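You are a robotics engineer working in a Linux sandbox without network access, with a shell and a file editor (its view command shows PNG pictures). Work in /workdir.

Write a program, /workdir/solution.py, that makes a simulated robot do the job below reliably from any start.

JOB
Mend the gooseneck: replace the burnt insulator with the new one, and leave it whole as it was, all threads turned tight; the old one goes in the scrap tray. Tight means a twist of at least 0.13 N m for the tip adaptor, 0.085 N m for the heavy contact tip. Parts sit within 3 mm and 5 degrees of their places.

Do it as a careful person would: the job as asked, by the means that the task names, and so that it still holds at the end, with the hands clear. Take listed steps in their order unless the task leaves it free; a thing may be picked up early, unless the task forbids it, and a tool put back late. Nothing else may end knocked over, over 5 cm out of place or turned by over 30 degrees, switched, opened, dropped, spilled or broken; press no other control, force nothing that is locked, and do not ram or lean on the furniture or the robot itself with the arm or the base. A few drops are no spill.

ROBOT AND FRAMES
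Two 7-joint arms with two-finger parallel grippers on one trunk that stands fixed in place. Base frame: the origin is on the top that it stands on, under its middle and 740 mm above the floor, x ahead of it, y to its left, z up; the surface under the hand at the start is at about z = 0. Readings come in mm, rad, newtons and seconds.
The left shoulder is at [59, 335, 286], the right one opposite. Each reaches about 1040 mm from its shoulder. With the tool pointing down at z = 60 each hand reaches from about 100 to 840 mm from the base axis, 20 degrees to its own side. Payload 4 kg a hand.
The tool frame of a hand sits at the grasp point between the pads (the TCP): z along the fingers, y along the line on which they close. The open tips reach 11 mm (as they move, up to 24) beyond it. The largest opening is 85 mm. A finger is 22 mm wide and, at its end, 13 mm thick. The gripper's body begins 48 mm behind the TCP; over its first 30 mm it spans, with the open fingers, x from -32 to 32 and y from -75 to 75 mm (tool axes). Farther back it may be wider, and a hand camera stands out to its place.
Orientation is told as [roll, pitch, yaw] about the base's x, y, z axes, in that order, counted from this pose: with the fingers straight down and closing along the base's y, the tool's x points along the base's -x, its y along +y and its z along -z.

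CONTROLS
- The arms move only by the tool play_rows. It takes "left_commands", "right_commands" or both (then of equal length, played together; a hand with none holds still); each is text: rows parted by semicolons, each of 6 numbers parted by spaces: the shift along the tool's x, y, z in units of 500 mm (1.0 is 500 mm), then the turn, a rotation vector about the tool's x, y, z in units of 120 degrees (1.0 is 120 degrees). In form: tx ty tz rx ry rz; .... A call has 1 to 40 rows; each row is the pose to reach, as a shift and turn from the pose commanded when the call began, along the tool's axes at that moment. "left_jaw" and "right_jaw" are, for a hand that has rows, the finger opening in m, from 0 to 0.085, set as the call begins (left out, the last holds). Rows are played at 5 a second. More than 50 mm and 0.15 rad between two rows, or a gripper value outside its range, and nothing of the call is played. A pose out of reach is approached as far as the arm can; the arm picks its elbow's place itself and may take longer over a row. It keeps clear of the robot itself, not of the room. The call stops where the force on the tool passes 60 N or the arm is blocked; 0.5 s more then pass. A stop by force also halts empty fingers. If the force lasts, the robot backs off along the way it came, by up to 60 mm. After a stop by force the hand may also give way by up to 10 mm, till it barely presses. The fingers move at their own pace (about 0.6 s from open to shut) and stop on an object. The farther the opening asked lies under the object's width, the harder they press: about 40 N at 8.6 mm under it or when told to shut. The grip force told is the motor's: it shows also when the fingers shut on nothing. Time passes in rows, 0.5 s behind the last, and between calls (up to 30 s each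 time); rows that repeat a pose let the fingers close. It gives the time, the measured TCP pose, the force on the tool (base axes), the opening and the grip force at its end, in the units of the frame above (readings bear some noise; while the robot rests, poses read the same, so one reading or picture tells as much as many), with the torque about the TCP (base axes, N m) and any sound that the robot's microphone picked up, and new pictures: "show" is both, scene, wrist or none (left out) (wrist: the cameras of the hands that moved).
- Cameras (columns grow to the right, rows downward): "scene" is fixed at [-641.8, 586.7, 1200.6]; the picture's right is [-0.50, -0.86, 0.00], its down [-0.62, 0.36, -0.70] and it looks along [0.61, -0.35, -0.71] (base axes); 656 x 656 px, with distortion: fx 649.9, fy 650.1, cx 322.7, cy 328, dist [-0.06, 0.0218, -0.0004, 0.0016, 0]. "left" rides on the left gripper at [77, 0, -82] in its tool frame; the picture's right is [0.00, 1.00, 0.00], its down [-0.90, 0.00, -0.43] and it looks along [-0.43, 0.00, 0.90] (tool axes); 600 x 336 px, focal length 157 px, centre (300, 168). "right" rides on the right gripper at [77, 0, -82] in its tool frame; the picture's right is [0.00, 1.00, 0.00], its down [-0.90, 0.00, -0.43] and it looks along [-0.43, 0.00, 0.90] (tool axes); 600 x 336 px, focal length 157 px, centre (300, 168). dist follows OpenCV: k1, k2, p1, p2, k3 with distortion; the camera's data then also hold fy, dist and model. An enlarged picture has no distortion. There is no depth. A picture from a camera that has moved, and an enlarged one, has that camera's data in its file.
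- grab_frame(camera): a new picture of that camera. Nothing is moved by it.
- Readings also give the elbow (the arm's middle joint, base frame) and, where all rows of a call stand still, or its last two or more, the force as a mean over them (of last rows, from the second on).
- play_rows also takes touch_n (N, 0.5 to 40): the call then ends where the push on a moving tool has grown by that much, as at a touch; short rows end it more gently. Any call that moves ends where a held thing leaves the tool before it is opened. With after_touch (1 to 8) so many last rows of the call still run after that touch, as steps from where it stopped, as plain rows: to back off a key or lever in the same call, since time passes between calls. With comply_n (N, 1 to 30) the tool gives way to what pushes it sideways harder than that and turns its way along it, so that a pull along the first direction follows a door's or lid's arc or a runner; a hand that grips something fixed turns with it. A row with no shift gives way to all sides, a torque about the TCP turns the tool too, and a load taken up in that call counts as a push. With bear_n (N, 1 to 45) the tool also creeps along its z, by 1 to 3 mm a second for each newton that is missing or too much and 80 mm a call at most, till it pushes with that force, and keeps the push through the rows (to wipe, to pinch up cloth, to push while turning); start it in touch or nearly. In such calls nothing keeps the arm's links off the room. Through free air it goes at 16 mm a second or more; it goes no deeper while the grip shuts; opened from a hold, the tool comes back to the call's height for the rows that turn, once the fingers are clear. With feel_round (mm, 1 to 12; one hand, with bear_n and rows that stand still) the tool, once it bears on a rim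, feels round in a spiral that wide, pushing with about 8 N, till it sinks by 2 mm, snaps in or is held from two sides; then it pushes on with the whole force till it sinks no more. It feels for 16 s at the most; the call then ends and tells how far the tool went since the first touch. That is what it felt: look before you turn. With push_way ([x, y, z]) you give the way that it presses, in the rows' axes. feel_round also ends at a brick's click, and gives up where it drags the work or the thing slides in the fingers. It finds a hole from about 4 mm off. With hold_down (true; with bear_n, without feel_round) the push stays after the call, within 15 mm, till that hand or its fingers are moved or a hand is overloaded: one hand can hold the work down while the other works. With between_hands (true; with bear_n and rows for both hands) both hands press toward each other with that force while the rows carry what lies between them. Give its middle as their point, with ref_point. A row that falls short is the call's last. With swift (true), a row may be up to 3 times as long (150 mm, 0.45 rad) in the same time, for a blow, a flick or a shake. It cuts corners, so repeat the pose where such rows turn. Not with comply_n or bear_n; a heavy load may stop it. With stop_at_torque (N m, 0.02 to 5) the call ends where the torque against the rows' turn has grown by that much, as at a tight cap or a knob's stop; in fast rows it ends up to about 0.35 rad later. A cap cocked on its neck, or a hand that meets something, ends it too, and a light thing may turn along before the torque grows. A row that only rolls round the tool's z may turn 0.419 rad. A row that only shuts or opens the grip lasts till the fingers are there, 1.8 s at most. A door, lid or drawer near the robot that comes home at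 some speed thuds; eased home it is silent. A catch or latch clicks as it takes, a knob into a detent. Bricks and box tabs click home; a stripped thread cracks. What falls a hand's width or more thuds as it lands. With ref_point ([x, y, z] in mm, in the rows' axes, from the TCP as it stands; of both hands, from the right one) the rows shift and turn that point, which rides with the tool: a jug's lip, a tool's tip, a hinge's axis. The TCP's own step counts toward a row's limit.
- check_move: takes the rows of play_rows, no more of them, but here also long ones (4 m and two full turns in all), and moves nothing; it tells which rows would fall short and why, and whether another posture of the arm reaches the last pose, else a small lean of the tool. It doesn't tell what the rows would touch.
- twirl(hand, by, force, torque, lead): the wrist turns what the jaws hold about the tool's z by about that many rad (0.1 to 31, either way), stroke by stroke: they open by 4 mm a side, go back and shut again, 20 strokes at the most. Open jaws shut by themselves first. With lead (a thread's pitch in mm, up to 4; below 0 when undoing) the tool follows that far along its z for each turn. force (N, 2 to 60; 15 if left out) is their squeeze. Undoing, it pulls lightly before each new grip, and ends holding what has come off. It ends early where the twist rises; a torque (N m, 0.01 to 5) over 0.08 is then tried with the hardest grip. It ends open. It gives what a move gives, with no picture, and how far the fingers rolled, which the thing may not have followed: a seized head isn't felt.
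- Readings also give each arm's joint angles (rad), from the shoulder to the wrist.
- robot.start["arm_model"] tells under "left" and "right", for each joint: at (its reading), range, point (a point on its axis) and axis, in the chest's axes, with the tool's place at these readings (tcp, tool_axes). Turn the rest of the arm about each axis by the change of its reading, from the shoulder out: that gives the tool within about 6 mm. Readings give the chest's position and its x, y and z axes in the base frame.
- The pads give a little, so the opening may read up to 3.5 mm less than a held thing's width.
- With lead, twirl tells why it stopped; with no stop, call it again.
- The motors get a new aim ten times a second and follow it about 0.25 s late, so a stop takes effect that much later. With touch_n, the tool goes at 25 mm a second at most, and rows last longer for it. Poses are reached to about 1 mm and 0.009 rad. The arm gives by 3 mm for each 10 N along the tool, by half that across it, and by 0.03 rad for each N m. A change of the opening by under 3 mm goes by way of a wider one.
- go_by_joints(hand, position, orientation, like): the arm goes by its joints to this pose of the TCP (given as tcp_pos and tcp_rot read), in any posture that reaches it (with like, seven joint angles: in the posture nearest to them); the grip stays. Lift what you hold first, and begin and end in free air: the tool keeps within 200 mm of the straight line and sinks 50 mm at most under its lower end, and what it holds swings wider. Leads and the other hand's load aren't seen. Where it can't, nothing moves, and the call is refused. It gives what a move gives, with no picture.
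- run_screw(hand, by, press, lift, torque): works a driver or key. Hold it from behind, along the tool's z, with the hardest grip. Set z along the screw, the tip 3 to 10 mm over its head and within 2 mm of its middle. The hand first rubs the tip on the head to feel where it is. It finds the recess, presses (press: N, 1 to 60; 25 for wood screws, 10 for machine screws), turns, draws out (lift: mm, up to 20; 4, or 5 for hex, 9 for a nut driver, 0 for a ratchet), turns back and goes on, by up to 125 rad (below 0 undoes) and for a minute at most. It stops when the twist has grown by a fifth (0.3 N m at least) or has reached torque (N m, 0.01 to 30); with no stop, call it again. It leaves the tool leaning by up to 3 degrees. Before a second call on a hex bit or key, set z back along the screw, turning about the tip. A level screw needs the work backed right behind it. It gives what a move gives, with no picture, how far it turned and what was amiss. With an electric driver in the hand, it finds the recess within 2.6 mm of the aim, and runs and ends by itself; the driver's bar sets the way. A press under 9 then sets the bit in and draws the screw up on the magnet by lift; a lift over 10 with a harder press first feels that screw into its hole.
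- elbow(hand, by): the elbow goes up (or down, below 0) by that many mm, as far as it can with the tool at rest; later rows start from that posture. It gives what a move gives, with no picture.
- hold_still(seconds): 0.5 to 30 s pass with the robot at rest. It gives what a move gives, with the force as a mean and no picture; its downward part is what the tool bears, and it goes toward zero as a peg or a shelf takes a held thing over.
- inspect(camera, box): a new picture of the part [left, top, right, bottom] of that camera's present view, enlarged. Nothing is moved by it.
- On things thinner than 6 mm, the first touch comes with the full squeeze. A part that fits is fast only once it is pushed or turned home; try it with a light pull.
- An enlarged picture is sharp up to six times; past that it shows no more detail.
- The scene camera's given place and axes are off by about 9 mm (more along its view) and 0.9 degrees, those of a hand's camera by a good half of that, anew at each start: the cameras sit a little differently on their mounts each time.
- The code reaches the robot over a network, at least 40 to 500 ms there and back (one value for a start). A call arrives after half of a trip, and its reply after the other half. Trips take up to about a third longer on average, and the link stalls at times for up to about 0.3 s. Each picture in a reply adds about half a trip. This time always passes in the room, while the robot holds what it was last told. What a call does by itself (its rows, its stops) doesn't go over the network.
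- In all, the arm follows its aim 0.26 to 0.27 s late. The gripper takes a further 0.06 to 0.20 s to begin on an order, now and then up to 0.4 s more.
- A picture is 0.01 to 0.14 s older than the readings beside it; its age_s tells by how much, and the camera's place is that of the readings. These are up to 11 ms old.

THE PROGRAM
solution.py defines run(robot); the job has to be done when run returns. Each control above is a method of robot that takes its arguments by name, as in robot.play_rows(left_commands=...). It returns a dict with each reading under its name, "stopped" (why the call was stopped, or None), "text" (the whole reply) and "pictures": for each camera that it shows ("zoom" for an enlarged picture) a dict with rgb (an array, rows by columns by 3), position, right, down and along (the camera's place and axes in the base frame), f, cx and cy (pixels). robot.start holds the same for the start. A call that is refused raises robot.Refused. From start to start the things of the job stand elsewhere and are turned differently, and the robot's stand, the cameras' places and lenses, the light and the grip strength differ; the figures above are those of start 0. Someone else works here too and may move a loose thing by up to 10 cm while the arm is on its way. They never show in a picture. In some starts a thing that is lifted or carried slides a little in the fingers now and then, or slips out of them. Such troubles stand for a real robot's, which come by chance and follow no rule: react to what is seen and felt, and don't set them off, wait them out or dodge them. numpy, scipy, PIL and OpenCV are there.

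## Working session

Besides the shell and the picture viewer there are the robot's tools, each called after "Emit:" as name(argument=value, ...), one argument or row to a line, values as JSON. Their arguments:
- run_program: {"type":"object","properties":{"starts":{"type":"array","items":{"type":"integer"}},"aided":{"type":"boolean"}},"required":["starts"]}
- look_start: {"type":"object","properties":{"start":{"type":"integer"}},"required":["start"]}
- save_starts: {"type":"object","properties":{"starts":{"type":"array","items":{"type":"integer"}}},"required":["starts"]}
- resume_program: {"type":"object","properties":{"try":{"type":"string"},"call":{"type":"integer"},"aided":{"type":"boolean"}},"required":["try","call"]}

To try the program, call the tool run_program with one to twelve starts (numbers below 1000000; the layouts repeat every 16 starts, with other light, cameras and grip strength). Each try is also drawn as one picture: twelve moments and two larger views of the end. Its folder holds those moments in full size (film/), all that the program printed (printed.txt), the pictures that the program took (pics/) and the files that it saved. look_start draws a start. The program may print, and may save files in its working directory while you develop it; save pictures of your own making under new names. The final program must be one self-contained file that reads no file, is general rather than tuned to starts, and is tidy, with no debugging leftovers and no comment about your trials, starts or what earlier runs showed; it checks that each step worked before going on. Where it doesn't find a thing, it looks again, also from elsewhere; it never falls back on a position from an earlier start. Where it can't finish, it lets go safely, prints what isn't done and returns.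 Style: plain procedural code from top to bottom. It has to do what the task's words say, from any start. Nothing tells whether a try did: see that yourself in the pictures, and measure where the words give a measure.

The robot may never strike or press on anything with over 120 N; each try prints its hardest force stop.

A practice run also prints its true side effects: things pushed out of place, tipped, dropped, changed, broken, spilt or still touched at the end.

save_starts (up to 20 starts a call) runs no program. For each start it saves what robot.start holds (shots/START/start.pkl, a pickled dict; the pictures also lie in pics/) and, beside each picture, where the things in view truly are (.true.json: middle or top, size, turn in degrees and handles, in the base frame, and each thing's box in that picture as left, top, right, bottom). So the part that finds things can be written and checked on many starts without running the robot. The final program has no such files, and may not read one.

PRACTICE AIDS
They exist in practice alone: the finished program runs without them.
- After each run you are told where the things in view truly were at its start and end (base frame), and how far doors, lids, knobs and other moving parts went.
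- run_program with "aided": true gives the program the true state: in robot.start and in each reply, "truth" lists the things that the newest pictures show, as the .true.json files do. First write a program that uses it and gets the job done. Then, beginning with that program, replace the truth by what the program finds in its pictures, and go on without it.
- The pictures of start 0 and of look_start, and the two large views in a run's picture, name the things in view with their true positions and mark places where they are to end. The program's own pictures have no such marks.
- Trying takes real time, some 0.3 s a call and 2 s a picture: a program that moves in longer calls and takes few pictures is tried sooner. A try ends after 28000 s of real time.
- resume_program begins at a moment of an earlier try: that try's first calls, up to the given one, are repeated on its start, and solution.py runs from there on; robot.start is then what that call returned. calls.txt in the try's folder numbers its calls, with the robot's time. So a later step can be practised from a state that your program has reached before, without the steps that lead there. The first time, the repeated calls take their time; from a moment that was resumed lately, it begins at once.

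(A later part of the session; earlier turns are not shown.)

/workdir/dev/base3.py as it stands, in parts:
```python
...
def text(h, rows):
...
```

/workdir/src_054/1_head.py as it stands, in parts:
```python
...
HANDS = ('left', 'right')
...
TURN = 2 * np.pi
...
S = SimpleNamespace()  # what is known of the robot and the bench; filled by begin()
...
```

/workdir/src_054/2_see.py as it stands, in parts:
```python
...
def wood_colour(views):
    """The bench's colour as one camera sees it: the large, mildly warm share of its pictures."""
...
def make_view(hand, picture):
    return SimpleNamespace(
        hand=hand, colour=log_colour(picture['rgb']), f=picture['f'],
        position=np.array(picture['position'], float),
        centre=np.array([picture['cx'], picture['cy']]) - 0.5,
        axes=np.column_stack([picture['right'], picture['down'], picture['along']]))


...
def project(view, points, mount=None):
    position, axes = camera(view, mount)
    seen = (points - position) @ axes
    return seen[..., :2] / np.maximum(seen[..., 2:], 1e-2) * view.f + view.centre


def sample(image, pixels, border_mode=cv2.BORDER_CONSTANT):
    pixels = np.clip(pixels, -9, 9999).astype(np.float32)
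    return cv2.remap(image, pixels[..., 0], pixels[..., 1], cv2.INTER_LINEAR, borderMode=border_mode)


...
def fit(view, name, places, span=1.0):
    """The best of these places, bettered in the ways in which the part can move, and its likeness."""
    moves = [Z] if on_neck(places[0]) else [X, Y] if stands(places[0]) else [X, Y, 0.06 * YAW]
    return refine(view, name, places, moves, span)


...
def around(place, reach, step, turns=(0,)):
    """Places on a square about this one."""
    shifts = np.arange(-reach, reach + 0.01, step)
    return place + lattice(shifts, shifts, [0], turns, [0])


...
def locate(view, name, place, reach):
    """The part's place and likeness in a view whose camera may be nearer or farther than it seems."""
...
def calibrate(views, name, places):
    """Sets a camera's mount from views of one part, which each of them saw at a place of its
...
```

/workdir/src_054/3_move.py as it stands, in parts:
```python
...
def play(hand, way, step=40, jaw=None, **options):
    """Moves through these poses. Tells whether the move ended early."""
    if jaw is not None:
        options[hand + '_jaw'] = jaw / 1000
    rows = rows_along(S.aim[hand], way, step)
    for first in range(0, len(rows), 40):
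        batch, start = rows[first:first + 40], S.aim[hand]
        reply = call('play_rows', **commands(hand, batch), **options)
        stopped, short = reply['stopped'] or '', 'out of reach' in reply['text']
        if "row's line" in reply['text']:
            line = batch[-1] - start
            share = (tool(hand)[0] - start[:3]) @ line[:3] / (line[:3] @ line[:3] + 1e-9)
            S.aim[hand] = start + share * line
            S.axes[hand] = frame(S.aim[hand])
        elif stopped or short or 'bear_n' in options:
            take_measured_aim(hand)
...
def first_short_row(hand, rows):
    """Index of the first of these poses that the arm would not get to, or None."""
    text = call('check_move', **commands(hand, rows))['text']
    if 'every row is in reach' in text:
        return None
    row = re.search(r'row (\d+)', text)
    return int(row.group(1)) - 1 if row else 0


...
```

View /workdir/pics/end_054.png

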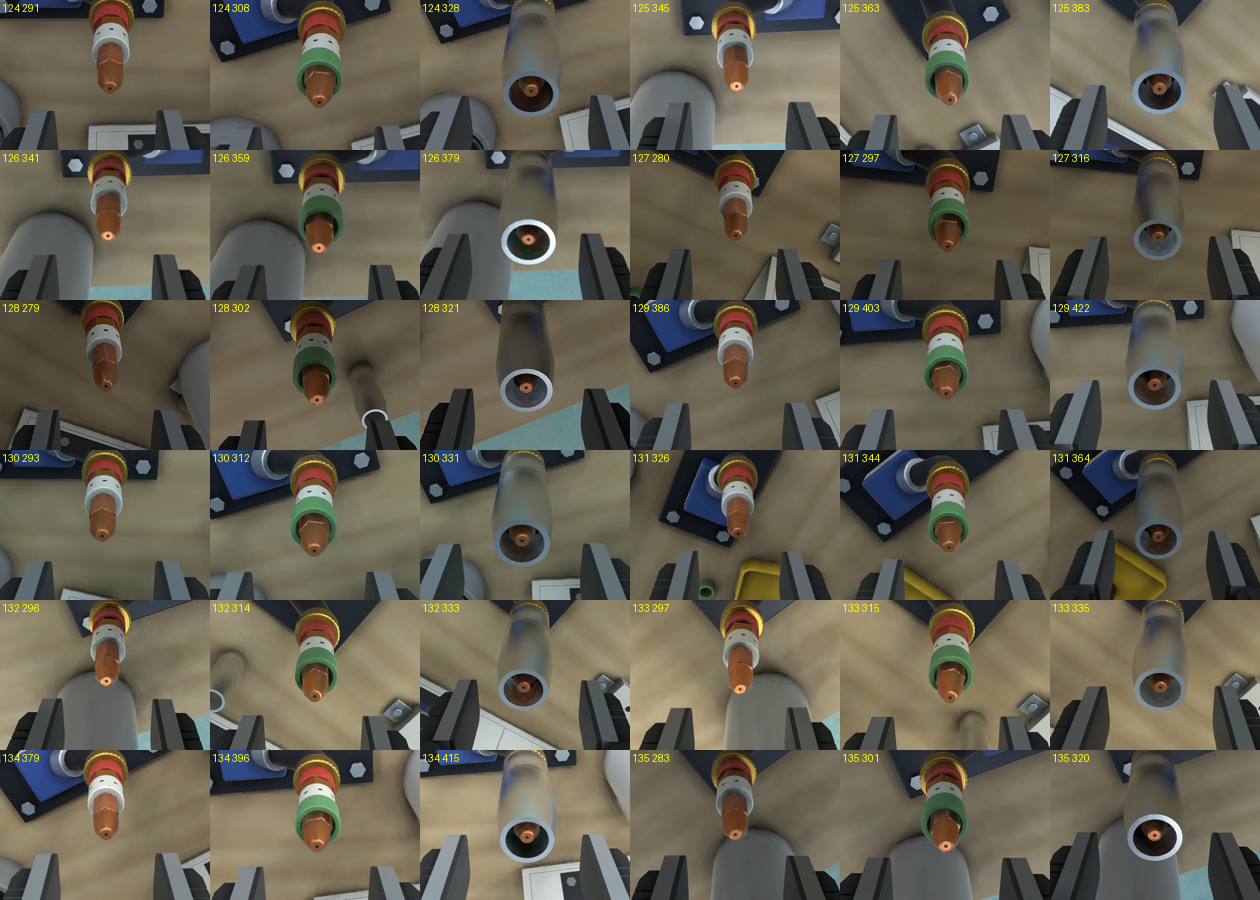

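```bash
cd /workdir && for k in 113 122 117 119 204 214; do echo "$k: $(grep -B12 '= tighten.*True' runs/053_start$k/log.txt | grep -o 'Mz [-0-9.]*' | cut -c4- | tr '\n' ' ')"; done
```

```text
113: 0.11 0.11 0.0 0.0 -0.16 0.09 0.24 0.15 0.18 0.17 0.25 
122: 0.02 -0.01 0.0 0.01 0.13 0.12 0.15 0.17 0.16 0.18 0.23 0.26 
117: 0.02 -0.03 0.03 -0.03 0.03 0.1 0.1 0.19 0.18 0.16 0.23 0.21 
119: 0.06 -0.01 -0.04 -0.01 0.0 0.09 0.11 0.14 0.14 0.24 0.17 0.18 
204: 0.02 0.0 0.03 -0.1 0.07 0.12 0.14 0.18 0.17 0.19 0.19 0.2 
214: -0.03 -0.02 -0.02 -0.04 0.05 0.08 0.2 0.14 0.16 0.16 0.25 0.18 
```

Emit:
run_program(
  starts=[136,137,138,139,140,141,142,143,144,145,146,147],
)

```text
start 136: the program ran to its end; ended at 814 s after 419 calls; force stops 0; side effects: none; picture: runs/055_start136/film.png
truly, at the start (base frame, mm): insulator middle [17.0, -106.0, 8.0], turned 128.0 degrees; push-on nozzle middle [108.0, -205.0, 165.0], turned 90.0 degrees; scrap top [106.0, 129.0, 4.0], turned 88.0 degrees
truly, at the end (base frame, mm): insulator middle [108.0, -205.0, 133.0], turned 139.0 degrees; spatter guard middle [107.0, -205.0, 178.0], turned 121.0 degrees; heavy contact tip middle [108.0, -205.0, 182.0], turned 96.0 degrees; push-on nozzle middle [108.0, -205.0, 165.0], turned 90.0 degrees; burnt insulator middle [99.0, 131.0, 12.0], turned 37.0 degrees; scrap top [106.0, 129.0, 4.0], turned 88.0 degrees; scrap tray middle [106.0, 129.0, 13.0], turned 88.0 degrees; inlet guide middle [198.0, 75.0, 20.0], turned 88.0 degrees
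The gooseneck is mended.

start 137: the program ran to its end; ended at 541 s after 290 calls; force stops 0; side effects: none; picture: runs/055_start137/film.png
truly, at the start (base frame, mm): insulator middle [64.0, -121.0, 8.0], turned -170.0 degrees; heavy contact tip middle [158.0, -155.0, 182.0], turned 90.0 degrees; push-on nozzle middle [158.0, -155.0, 165.0], turned 90.0 degrees; scrap top [96.0, 177.0, 4.0], turned 56.0 degrees; inlet guide middle [248.0, 125.0, 20.0], turned 88.0 degrees
truly, at the end (base frame, mm): spatter guard middle [158.0, -156.0, 178.0], turned 90.0 degrees; heavy contact tip middle [158.0, -155.0, 182.0], turned 64.0 degrees; push-on nozzle middle [158.0, -155.0, 165.0], turned 90.0 degrees; burnt insulator middle [94.0, 181.0, 12.0], turned 50.0 degrees; scrap top [96.0, 177.0, 4.0], turned 56.0 degrees; scrap tray middle [96.0, 177.0, 13.0], turned 56.0 degrees; inlet guide middle [248.0, 125.0, 20.0], turned 88.0 degrees
The gooseneck is mended.

start 138: the program ran to its end; ended at 1530 s after 839 calls; force stops 0; side effects: none; picture: runs/055_start138/film.png
truly, at the start (base frame, mm): insulator middle [31.0, 159.0, 8.0], turned -153.0 degrees; heavy contact tip middle [210.0, 292.0, 182.0], turned -135.0 degrees; push-on nozzle middle [210.0, 292.0, 165.0], turned -135.0 degrees; scrap top [142.0, 45.0, 4.0], turned -135.0 degrees; leaflet middle [555.0, 228.0, 133.0], turned -142.0 degrees; grooved drive roll middle [274.0, 2.0, 10.0], turned -141.0 degrees
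truly, at the end (base frame, mm): insulator middle [210.0, 292.0, 133.0], turned -151.0 degrees; gas diffuser middle [210.0, 292.0, 162.0], turned 23.0 degrees; spatter guard middle [210.0, 292.0, 178.0], turned -136.0 degrees; tip adaptor middle [210.0, 292.0, 150.0], turned 23.0 degrees; heavy contact tip middle [210.0, 292.0, 182.0], turned 3.0 degrees; push-on nozzle middle [305.0, 235.0, 40.0], turned -125.0 degrees; burnt insulator middle [146.0, 43.0, 12.0], turned -134.0 degrees; scrap top [142.0, 45.0, 4.0], turned -135.0 degrees
Setback: the right arm was held up
Setback: the nozzle is not where it seems to be
The right arm stays where it is: it found no way there; nothing moved
Setback: no hand can get at the nozzle
Setback: the nozzle is not to be seen
Setback: the nozzle is not to be seen
Setback: the nozzle is not to be seen
Setback: the nozzle is not to be seen
Not done: push on the nozzle.

start 139: the program ran to its end; ended at 625 s after 377 calls; force stops 0; side effects: none; picture: runs/055_start139/film.png
truly, at the start (base frame, mm): insulator middle [137.0, -255.0, 8.0], turned -146.0 degrees; heavy contact tip middle [203.0, -285.0, 182.0], turned -45.0 degrees; push-on nozzle middle [203.0, -285.0, 165.0], turned -45.0 degrees; scrap top [435.0, -405.0, 4.0], turned -6.0 degrees; leaflet middle [309.0, 54.0, 133.0], turned -30.0 degrees; grooved drive roll middle [493.0, -221.0, 10.0], turned -51.0 degrees; inlet guide middle [337.0, -547.0, 20.0], turned -47.0 degrees; scrap tray middle [435.0, -405.0, 13.0], turned -6.0 degrees
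truly, at the end (base frame, mm): spatter guard middle [202.0, -285.0, 178.0], turned -73.0 degrees; heavy contact tip middle [203.0, -285.0, 182.0], turned -68.0 degrees; push-on nozzle middle [203.0, -285.0, 165.0], turned -44.0 degrees; burnt insulator middle [441.0, -408.0, 12.0], turned 24.0 degrees; scrap top [435.0, -405.0, 4.0], turned -6.0 degrees; leaflet middle [309.0, 54.0, 133.0], turned -30.0 degrees
Setback: the guard slipped out of the fingers
The gooseneck is mended.

start 140: the program ran to its end; ended at 529 s after 280 calls; force stops 0; side effects: none; picture: runs/055_start140/film.png
truly, at the start (base frame, mm): insulator middle [308.0, -80.0, 8.0], turned 30.0 degrees; heavy contact tip middle [158.0, -155.0, 182.0], turned 90.0 degrees; push-on nozzle middle [158.0, -155.0, 165.0], turned 90.0 degrees; scrap top [51.0, 172.0, 4.0], turned 110.0 degrees
truly, at the end (base frame, mm): spatter guard middle [158.0, -155.0, 178.0], turned 113.0 degrees; heavy contact tip middle [158.0, -155.0, 182.0], turned 88.0 degrees; push-on nozzle middle [158.0, -155.0, 165.0], turned 89.0 degrees; burnt insulator middle [49.0, 172.0, 12.0], turned 15.0 degrees; scrap top [51.0, 172.0, 4.0], turned 110.0 degrees; inlet guide middle [248.0, 125.0, 20.0], turned 88.0 degrees; scrap tray middle [51.0, 172.0, 13.0], turned 110.0 degrees
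The gooseneck is mended.

start 141: the program ran to its end; ended at 610 s after 346 calls; force stops 0; side effects: none; picture: runs/055_start141/film.png
truly, at the start (base frame, mm): insulator middle [241.0, -220.0, 8.0], turned 135.0 degrees; spatter guard middle [203.0, -285.0, 178.0], turned -45.0 degrees; heavy contact tip middle [203.0, -285.0, 182.0], turned -45.0 degrees; push-on nozzle middle [203.0, -285.0, 165.0], turned -45.0 degrees; scrap top [424.0, -359.0, 4.0], turned -40.0 degrees; leaflet middle [251.0, 27.0, 133.0], turned -42.0 degrees; grooved drive roll middle [493.0, -221.0, 10.0], turned -51.0 degrees; scrap tray middle [424.0, -359.0, 13.0], turned -40.0 degrees; inlet guide middle [337.0, -547.0, 20.0], turned -47.0 degrees
truly, at the end (base frame, mm): spatter guard middle [202.0, -285.0, 178.0], turned -45.0 degrees; heavy contact tip middle [203.0, -285.0, 182.0], turned -11.0 degrees; push-on nozzle middle [203.0, -285.0, 165.0], turned -166.0 degrees; burnt insulator middle [425.0, -364.0, 12.0], turned 10.0 degrees; scrap top [424.0, -359.0, 4.0], turned -40.0 degrees; leaflet middle [251.0, 27.0, 133.0], turned -42.0 degrees
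The gooseneck is mended.

start 142: the program ran to its end; ended at 557 s after 341 calls; force stops 0; side effects: none; picture: runs/055_start142/film.png
truly, at the start (base frame, mm): insulator middle [313.0, -461.0, 8.0], turned -149.0 degrees; heavy contact tip middle [203.0, -285.0, 182.0], turned -45.0 degrees; push-on nozzle middle [203.0, -285.0, 165.0], turned -45.0 degrees; scrap top [433.0, -331.0, 4.0], turned -64.0 degrees; leaflet middle [361.0, 58.0, 133.0], turned -33.0 degrees; grooved drive roll middle [493.0, -221.0, 10.0], turned -51.0 degrees
truly, at the end (base frame, mm): insulator middle [203.0, -285.0, 133.0], turned -134.0 degrees; spatter guard middle [203.0, -285.0, 178.0], turned -49.0 degrees; heavy contact tip middle [203.0, -285.0, 182.0], turned -52.0 degrees; push-on nozzle middle [203.0, -285.0, 165.0], turned -46.0 degrees; burnt insulator middle [443.0, -332.0, 12.0], turned -108.0 degrees; scrap top [433.0, -331.0, 4.0], turned -64.0 degrees; leaflet middle [361.0, 58.0, 133.0], turned -33.0 degrees
The gooseneck is mended.

start 143: the program ran to its end; ended at 627 s after 352 calls; force stops 0; side effects: none; picture: runs/055_start143/film.png
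truly, at the start (base frame, mm): insulator middle [195.0, 49.0, 8.0], turned 13.0 degrees; heavy contact tip middle [92.0, 105.0, 182.0], turned -90.0 degrees; push-on nozzle middle [92.0, 105.0, 165.0], turned -90.0 degrees; scrap top [100.0, -129.0, 4.0], turned 97.0 degrees; grooved drive roll middle [342.0, -55.0, 10.0], turned -96.0 degrees; leaflet middle [290.0, 414.0, 133.0], turned -90.0 degrees
truly, at the end (base frame, mm): spatter guard middle [92.0, 105.0, 178.0], turned -112.0 degrees; heavy contact tip middle [92.0, 105.0, 182.0], turned -96.0 degrees; push-on nozzle middle [92.0, 105.0, 165.0], turned -90.0 degrees; scrap top [100.0, -129.0, 4.0], turned 97.0 degrees; inlet guide middle [2.0, -175.0, 20.0], turned -92.0 degrees; scrap tray middle [100.0, -129.0, 13.0], turned 97.0 degrees
Setback: the new insulator slipped out of the fingers
Setback: the fingers do not get round the guard
The gooseneck is mended.

start 144: the program ran to its end; ended at 544 s after 283 calls; force stops 0; side effects: none; picture: runs/055_start144/film.png
truly, at the start (base frame, mm): insulator middle [153.0, 58.0, 8.0], turned -95.0 degrees; heavy contact tip middle [42.0, 155.0, 182.0], turned -90.0 degrees; push-on nozzle middle [42.0, 155.0, 165.0], turned -90.0 degrees; scrap top [82.0, -179.0, 4.0], turned -124.0 degrees; grooved drive roll middle [292.0, -5.0, 10.0], turned -96.0 degrees; leaflet middle [272.0, 398.0, 133.0], turned -78.0 degrees
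truly, at the end (base frame, mm): spatter guard middle [42.0, 155.0, 178.0], turned -84.0 degrees; heavy contact tip middle [42.0, 155.0, 182.0], turned -82.0 degrees; push-on nozzle middle [42.0, 155.0, 165.0], turned -109.0 degrees; burnt insulator middle [78.0, -184.0, 12.0], turned -140.0 degrees; scrap top [82.0, -179.0, 4.0], turned -124.0 degrees; inlet guide middle [-48.0, -125.0, 20.0], turned -92.0 degrees; scrap tray middle [82.0, -179.0, 13.0], turned -124.0 degrees
The gooseneck is mended.

start 145: the program ran to its end; ended at 714 s after 466 calls; force stops 0; side effects: none; picture: runs/055_start145/film.png
truly, at the start (base frame, mm): insulator middle [189.0, -135.0, 8.0], turned 34.0 degrees; heavy contact tip middle [108.0, -205.0, 182.0], turned 90.0 degrees; push-on nozzle middle [108.0, -205.0, 165.0], turned 90.0 degrees; scrap top [72.0, 135.0, 4.0], turned 103.0 degrees; inlet guide middle [198.0, 75.0, 20.0], turned 88.0 degrees
truly, at the end (base frame, mm): insulator middle [108.0, -205.0, 133.0], turned 42.0 degrees; gas diffuser middle [108.0, -205.0, 162.0], turned 81.0 degrees; spatter guard middle [108.0, -205.0, 178.0], turned -122.0 degrees; tip adaptor middle [108.0, -205.0, 150.0], turned 81.0 degrees; heavy contact tip middle [108.0, -205.0, 182.0], turned 59.0 degrees; push-on nozzle middle [108.0, -205.0, 165.0], turned -139.0 degrees; burnt insulator middle [65.0, 137.0, 12.0], turned 30.0 degrees; scrap top [72.0, 135.0, 4.0], turned 103.0 degrees; scrap tray middle [72.0, 135.0, 13.0], turned 103.0 degrees; inlet guide middle [198.0, 75.0, 20.0], turned 88.0 degrees
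Setback: the nozzle slipped out of the fingers
The gooseneck is mended.

start 146: the program ran to its end; ended at 559 s after 298 calls; force stops 0; side effects: none; picture: runs/055_start146/film.png
truly, at the start (base frame, mm): insulator middle [258.0, -178.0, 8.0], turned -85.0 degrees; push-on nozzle middle [158.0, -155.0, 165.0], turned 90.0 degrees; scrap top [47.0, 164.0, 4.0], turned 75.0 degrees; inlet guide middle [248.0, 125.0, 20.0], turned 88.0 degrees
truly, at the end (base frame, mm): spatter guard middle [158.0, -156.0, 178.0], turned 109.0 degrees; heavy contact tip middle [158.0, -155.0, 182.0], turned 81.0 degrees; push-on nozzle middle [158.0, -155.0, 165.0], turned 90.0 degrees; burnt insulator middle [46.0, 166.0, 12.0], turned 18.0 degrees; scrap top [47.0, 164.0, 4.0], turned 75.0 degrees; scrap tray middle [47.0, 164.0, 13.0], turned 75.0 degrees; inlet guide middle [248.0, 125.0, 20.0], turned 88.0 degrees
The gooseneck is mended.

start 147: the program ran to its end; ended at 595 s after 305 calls; force stops 0; side effects: none; picture: runs/055_start147/film.png
truly, at the start (base frame, mm): insulator middle [286.0, 198.0, 8.0], turned 152.0 degrees; heavy contact tip middle [210.0, 292.0, 182.0], turned -135.0 degrees; push-on nozzle middle [210.0, 292.0, 165.0], turned -135.0 degrees; scrap top [173.0, 74.0, 4.0], turned -122.0 degrees; grooved drive roll middle [274.0, 2.0, 10.0], turned -141.0 degrees; leaflet middle [565.0, 223.0, 133.0], turned -150.0 degrees; scrap tray middle [173.0, 74.0, 13.0], turned -122.0 degrees
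truly, at the end (base frame, mm): insulator middle [210.0, 292.0, 133.0], turned 90.0 degrees; heavy contact tip middle [210.0, 292.0, 182.0], turned -138.0 degrees; push-on nozzle middle [210.0, 292.0, 165.0], turned 166.0 degrees; burnt insulator middle [176.0, 71.0, 12.0], turned -117.0 degrees; scrap top [173.0, 74.0, 4.0], turned -122.0 degrees
The gooseneck is mended.
```

View /workdir/runs/055_start138/film.png

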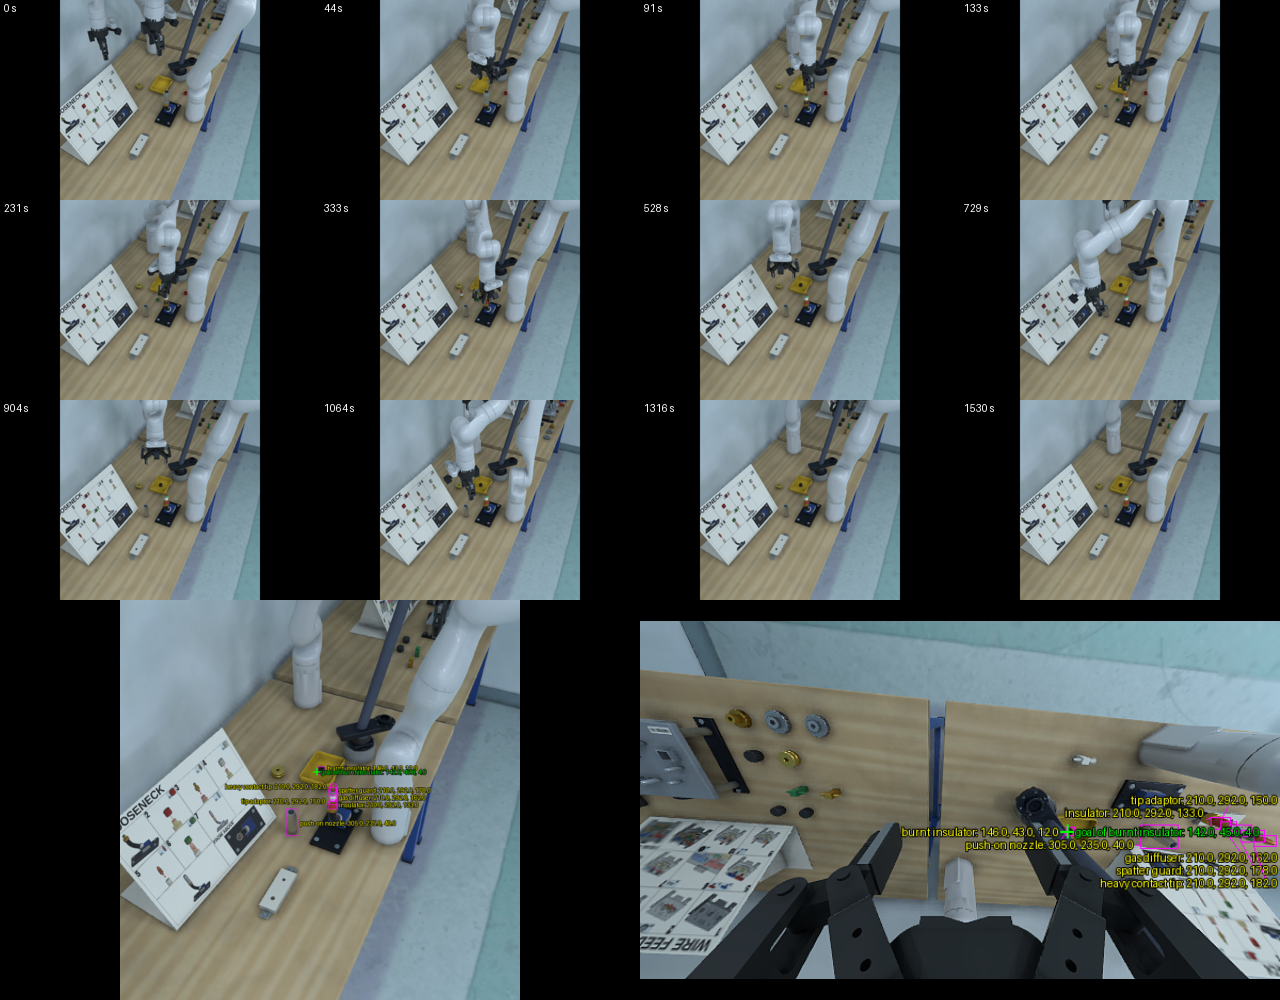

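```bash
cd /workdir; sed -n '240,400p' runs/055_start138/calls.txt | tr '\n' ';' | sed 's/ s / /g; s/play_rows/P/g; s/check_move/c/g'; ls runs/055_start138/pics | grep png | tr '\n' ' ' | cut -c1-1500
```

```text
240 466.1 P;241 466.9 P;242 467.8 P;243 468.6 P;244 469.5 P;245 470.4 P;246 471.2 P;247 472.0 P;248 473.1 P;249 474.7 P;250 474.8 inspect;251 475.4 c;252 478.3 P;253 478.4 inspect;254 478.9 c;255 479.8 P;256 480.8 P;257 484.2 P;258 485.5 P;259 487.3 P;260 487.6 c;261 491.0 P;262 492.1 P;263 497.4 P;264 498.8 P;265 500.5 P;266 500.6 inspect;267 501.0 c;268 503.6 P;269 503.8 inspect;270 504.1 c;271 507.0 P;272 507.1 grab_frame;273 508.2 inspect;274 511.4 inspect;275 512.7 inspect;276 516.0 inspect;277 520.0 inspect;278 522.9 inspect;279 526.6 inspect;280 527.7 c;281 531.2 P;282 531.3 grab_frame;283 533.0 inspect;284 537.0 inspect;285 538.4 inspect;286 542.5 inspect;287 545.7 inspect;288 548.7 inspect;289 551.7 inspect;290 552.9 inspect;291 553.2 inspect;292 553.9 c;293 555.5 P;294 556.8 P;295 558.0 P;296 558.9 P;297 560.0 P;298 560.1 inspect;299 560.5 c;300 560.6 c;301 560.8 c;302 561.0 c;303 561.2 c;304 561.3 c;305 561.5 c;306 561.7 c;307 561.9 c;308 562.0 c;309 562.2 c;310 562.4 c;311 562.5 c;312 563.8 P;313 565.0 P;314 566.4 P;315 569.2 P;316 571.7 P;317 572.5 P;318 573.6 P;319 573.7 grab_frame;320 575.0 inspect;321 578.7 inspect;322 582.5 inspect;323 586.6 inspect;324 588.6 inspect;325 590.8 inspect;326 594.0 inspect;327 596.5 inspect;328 596.9 c;329 599.9 P;330 600.0 inspect;331 601.9 elbow;332 602.0 c;333 604.8 P;334 605.0 grab_frame;335 606.5 inspect;336 609.8 inspect;337 611.0 inspect;338 614.8 inspect;339 618.5 inspect;340 621.1 inspect;341 625.2 inspect;342 626.7 c;343 630.9 P;344 631.0 grab_frame;345 632.7 inspect;346 636.0 inspect;347 637.2 inspect;348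 641.2 inspect;349 644.7 inspect;350 648.0 inspect;351 651.7 inspect;352 653.0 c;353 660.1 P;354 660.2 grab_frame;355 661.9 inspect;356 664.1 inspect;357 665.1 inspect;358 668.3 inspect;359 671.7 inspect;360 674.3 inspect;361 677.7 inspect;362 679.4 c;363 679.5 c;364 679.7 c;365 679.8 c;366 680.0 c;367 680.1 c;368 680.3 c;369 680.4 c;370 680.6 c;371 680.7 c;372 680.9 c;373 681.0 c;374 681.2 c;375 681.4 c;376 681.5 c;377 681.7 c;378 681.8 c;379 688.9 P;380 689.1 grab_frame;381 690.6 inspect;382 691.9 inspect;383 692.2 inspect;384 694.6 inspect;385 698.2 inspect;386 701.2 inspect;387 701.9 inspect;388 702.8 P;389 707.2 elbow;390 707.4 c;391 707.5 c;392 707.7 c;393 707.8 c;394 708.0 c;395 708.1 c;396 708.2 c;397 708.4 c;398 708.5 c;399 708.7 c;400 708.8 c;000_left.png 000_right.png 000_scene.png 003_left.png 007_left.png 010_left.png 016_right.png 020_right.png 023_right.png 032_zoom.png 033_right.png 037_zoom.png 038_right.png 042_zoom.png 043_right.png 047_zoom.png 050_zoom.png 060_zoom.png 077_zoom.png 081_zoom.png 097_zoom.png 101_zoom.png 115_zoom.png 173_zoom.png 177_zoom.png 186_right.png 192_zoom.png 193_right.png 196_zoom.png 201_right.png 202_zoom.png 203_zoom.png 205_zoom.png 206_zoom.png 207_zoom.png 208_zoom.png 209_zoom.png 210_zoom.png 213_zoom.png 229_zoom.png 232_zoom.png 249_zoom.png 252_zoom.png 289_zoom.png 293_zoom.png 307_zoom.png 310_zoom.png 313_right.png 314_zoom.png 315_zoom.png 316_zoom.png 317_zoom.png 318_zoom.png 319_zoom.png 320_zoom.png 324_right.png 325_zoom.png 326_zoom.png 327_zoom.png 328_zoom.png 329_zoom.png 330_zoom.png 331_zoom.png 332_zoom.png 333_zoom.png 341_zoom.png 362_right.png 363_zoom.png 364_zoom.png 365_zoom.png 366_zoom.png 368_zoom.png 369_zoom.png 370_zoom.png 371_zoom.png 374_zoom.png 378_right.png 379_zoom.png 380_zoom.png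 381_zoom.png 382_zoom.png 383_zoom.png 385_zoom.png 386_zoom.png 389_right.png 390_zoom.png 391_zoom.png 392_zoom.png 393_zoom.png 394_zoom.png 395_zoom.png 396_zoom.png 400_right.png 401_zoom.png 402_zoom.png 403_zoom.png 404_zoom.png 405_zoom.png 406_zoom.png 407_zoom.png 427_right.png 428_zoom.png 429_zoom.png 430_zoom.png 431_zoom.png 432_zoom.png 433_zoom.png 434_zoom.png 456_left.png 457_zoom.png 458_zoom.png 460_zoom.png 461_zoom.png 462_zoom.png 
```

```bash
cd /workdir && python3 - <<'E'
from PIL import Image,ImageDraw
d='runs/055_start138/pics/'
ks=['060_zoom','310_zoom','313_right','314_zoom','332_zoom','333_zoom','341_zoom','371_zoom','374_zoom']
sheet=Image.new('RGB',(1500,840))
for i,k in enumerate(ks):
    im=Image.open(d+k+'.png').convert('RGB').resize((500,280)); ImageDraw.Draw(im).text((2,2),k,fill=(255,255,0)); sheet.paste(im,(i%3*500,i//3*280))
sheet.save('pics/v138.png')
E
cat runs/055_start138/pics/310_zoom.json
```

```text
{"position": [357.0, 289.6, 202.7], "right": [0.7303, -0.6831, 0.0019], "down": [-0.6173, -0.6587, 0.4301], "along": [-0.2926, -0.3153, -0.9028], "f": 733.2, "cx": 295.3, "cy": 149.3, "age_s": 0.024}
```

View /workdir/pics/v138.png

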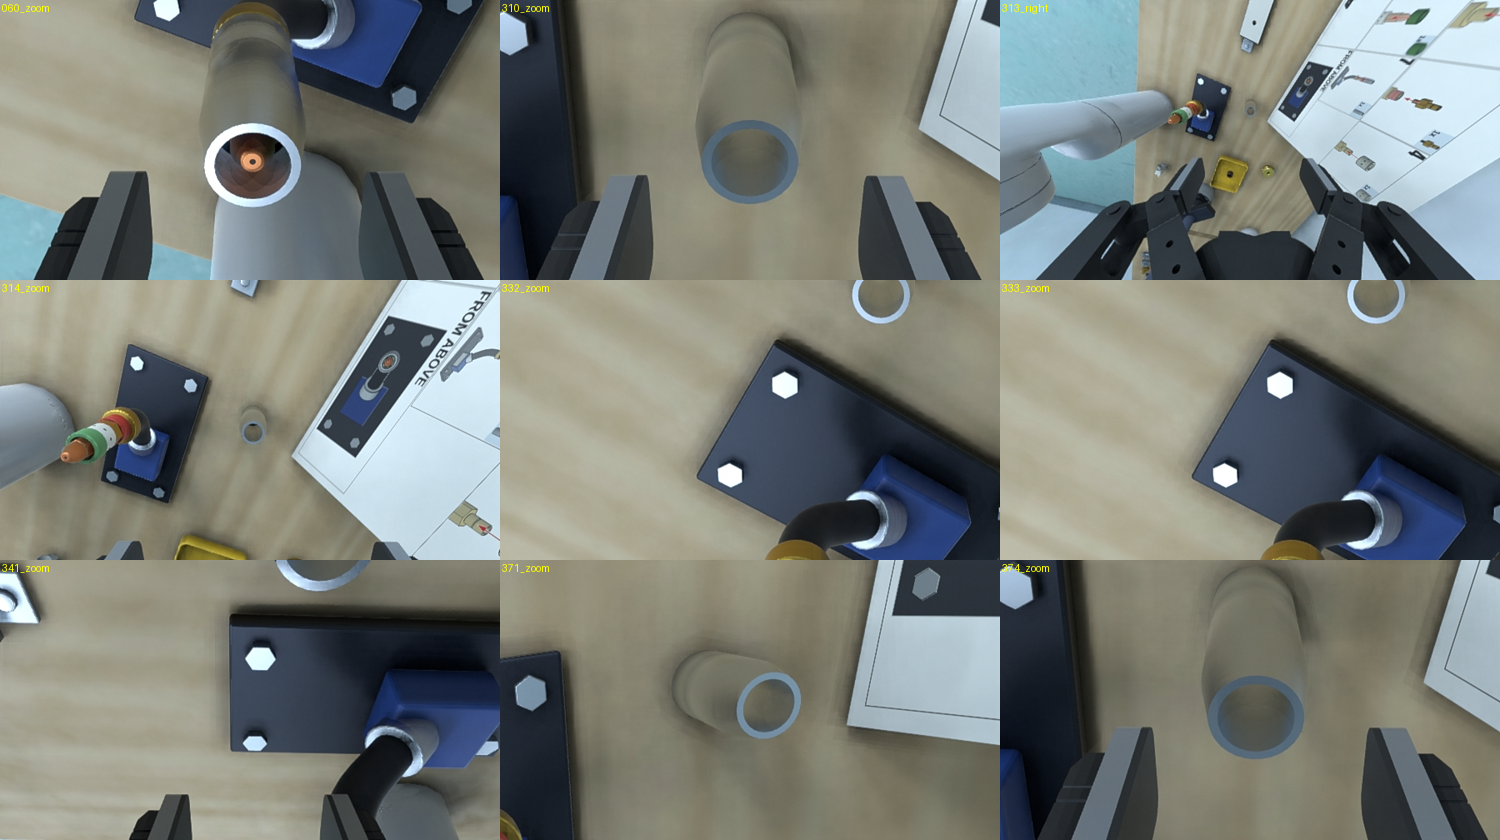

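```bash
cd /workdir && cat > dev/off.py <<'E'
"""offline helpers for unaided runs"""
import glob,json,os,sys,pickle
from PIL import Image
exec(open('/workdir/src/1_head.py').read()+open('/workdir/src/2_see.py').read())
np.set_printoptions(precision=2,suppress=True,linewidth=200)
def load(d,k,hand):
    p=glob.glob('%s/pics/%03d_*.png'%(d,k))[0]
    j=json.load(open(p[:-3]+'json')); j['rgb']=np.array(Image.open(p).convert('RGB'))
    return make_view(hand,j)
def setup(d):
    S.wood={}; S.mount={h:np.zeros(6) for h in HANDS}
    for h in HANDS:
        ks=sorted(int(os.path.basename(p)[:3]) for p in glob.glob('%s/pics/???_%s.png'%(d,h)))[1:4]
        S.wood[h]=wood_colour([load(d,k,h) for k in ks])
E
python3 - <<'E'
exec(open('/workdir/dev/off.py').read())
d='runs/055_start138'; setup(d); print(S.wood)
for k in (77,310,374,371):
    v=load(d,k,'right')
    pl,sc=fit(v,'nozzle',around(np.array([305,235,0,0,0.]),12,1.5))
    a=np.arange(0,TURN,0.3); rim=pl[:3]+np.c_[10.2*np.cos(a),10.2*np.sin(a),80+0*a]
    c=sample(v.colour,project(v,rim[None]))[0]-S.wood['right']
    print(k,pl,sc,np.percentile(c,[10,50,90],axis=0).T)
E
```

```text
{'left': array([ 0.05, -0.18,  4.88], dtype=float32), 'right': array([ 0.01, -0.14,  4.86], dtype=float32)}
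77 [311.  231.5   0.    0.    0. ] 0.9121105 [[-0.17 -0.15 -0.14]
 [ 0.18  0.26  0.27]
 [ 0.28  0.45  0.63]]
310 [311. 239.   0.   0.   0.] 0.60248244 [[-0.22 -0.22 -0.21]
 [ 0.27  0.28  0.28]
 [-0.22 -0.16 -0.11]]
374 [310.75 239.     0.     0.     0.  ] 0.6168186 [[-0.22 -0.21 -0.21]
 [ 0.26  0.28  0.28]
 [-0.26 -0.19 -0.16]]
371 [311.5  238.25   0.     0.     0.  ] 0.7967943 [[-0.22 -0.21 -0.21]
 [ 0.26  0.27  0.27]
 [ 0.11  0.12  0.14]]
```

```bash
cd /workdir && python3 - <<'E'
exec(open('/workdir/dev/off.py').read())
d='runs/055_start138'; setup(d)
views=[load(d,k,'right') for k in (32,37,42,47,50)]
place=np.array([210,292,125,0,0.]); places=[]
for v in views:
    place,sc=locate(v,'nozzle',place,24); places.append(place); print(place,sc)
place=calibrate(views,'nozzle',places)[0]
print(calibrate(views,'nozzle',[locate(v,'nozzle',place,2)[0] for v in views]),S.mount['right']*[1,1,1,1e3,1e3,1e3])
for k in (77,310,374,371):
    v=load(d,k,'right')
    pl,sc=fit(v,'nozzle',around(np.array([305,235,0,0,0.]),12,1.5))
    print(k,pl,sc,[ (dz,round(float(fit(v,'nozzle',around(pl+dz*Z,3,1))[1]),2)) for dz in (-12,-8,-4,0,4,8,12)])
v=load(d,310,'right')
pl,sc=fit(v,'nozzle',around(np.array([305,235,0,0,0.]),12,1.5))
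r=np.arange(7,14,0.25)
for a in (0,1.57,3.14,4.7):
    c=sample(v.colour,project(v,(pl[:3]+np.c_[r*np.cos(a),r*np.sin(a),80+0*r])[None]))[0]-S.wood['right']
    print(a,c[:,1], c[:,2])
E
```

```text
[215.34 287.14 125.     0.     0.  ] 0.9815313
[216.8  294.18 125.     0.     0.  ] 0.8648313
[208.34 284.23 125.     0.     0.  ] 0.6193203
[216.77 293.86 125.     0.     0.  ] 0.8105629
[214.86 286.71 125.     0.     0.  ] 0.7578787
(array([209.84, 291.8 , 125.  ,   0.  ,   0.  ]), np.float64(0.35122007955873)) [-2.67  5.81  4.3  -2.83  3.94  1.45]
77 [305. 235.   0.   0.   0.] 0.8719692 [(-12, 0.82), (-8, 0.95), (-4, 0.96), (0, 0.87), (4, 0.62), (8, 0.51), (12, 0.44)]
310 [305.  235.5   0.    0.    0. ] 0.5439545 [(-12, 0.57), (-8, 0.71), (-4, 0.72), (0, 0.54), (4, 0.41), (8, 0.33), (12, 0.25)]
374 [304.75 235.5    0.     0.     0.  ] 0.55952734 [(-12, 0.57), (-8, 0.71), (-4, 0.72), (0, 0.56), (4, 0.42), (8, 0.34), (12, 0.26)]
371 [304.25 235.     0.     0.     0.  ] 0.78539306 [(-12, 0.84), (-8, 0.85), (-4, 0.85), (0, 0.79), (4, 0.68), (8, 0.54), (12, 0.45)]
0 [0.03 0.03 0.03 0.04 0.03 0.04 0.11 0.2  0.26 0.28 0.28 0.28 0.28 0.28 0.27 0.21 0.14 0.1  0.09 0.09 0.1  0.1  0.1  0.09 0.09 0.08 0.08 0.07] [-0.39 -0.41 -0.44 -0.45 -0.45 -0.45 -0.42 -0.3  -0.23 -0.22 -0.22 -0.21 -0.21 -0.22 -0.22 -0.18 -0.04 -0.01 -0.02 -0.02 -0.01 -0.01 -0.01 -0.01 -0.01 -0.02 -0.03 -0.04]
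1.57 [0.02 0.02 0.02 0.01 0.01 0.02 0.08 0.19 0.25 0.28 0.28 0.28 0.28 0.27 0.26 0.21 0.13 0.06 0.03 0.03 0.03 0.03 0.04 0.04 0.04 0.03 0.03 0.03] [-0.4  -0.4  -0.39 -0.39 -0.4  -0.39 -0.37 -0.27 -0.22 -0.2  -0.19 -0.19 -0.2  -0.19 -0.19 -0.2  -0.23 -0.26 -0.27 -0.26 -0.26 -0.28 -0.29 -0.29 -0.29 -0.29 -0.29 -0.29]
3.14 [ 0.15  0.16  0.16  0.17  0.2   0.22  0.24  0.26  0.27  0.27  0.28  0.28  0.28  0.28  0.27  0.23  0.14  0.05  0.01 -0.    0.    0.   -0.   -0.01 -0.    0.    0.    0.  ] [-0.35 -0.34 -0.34 -0.33 -0.32 -0.31 -0.3  -0.25 -0.15 -0.11 -0.11 -0.11 -0.12 -0.12 -0.13 -0.11 -0.    0.1   0.11  0.11  0.11  0.11  0.11  0.12  0.12  0.12  0.12  0.12]
4.7 [ 0.1   0.11  0.12  0.13  0.14  0.14  0.16  0.21  0.25  0.27  0.27  0.27  0.27  0.28  0.27  0.24  0.15  0.07  0.02  0.   -0.   -0.   -0.    0.    0.    0.   -0.   -0.  ] [-0.34 -0.34 -0.34 -0.35 -0.34 -0.33 -0.32 -0.26 -0.15 -0.1  -0.1  -0.1  -0.1  -0.11 -0.12 -0.12 -0.03  0.08  0.11  0.11  0.1   0.11  0.11  0.11  0.12  0.12  0.11  0.12]
```

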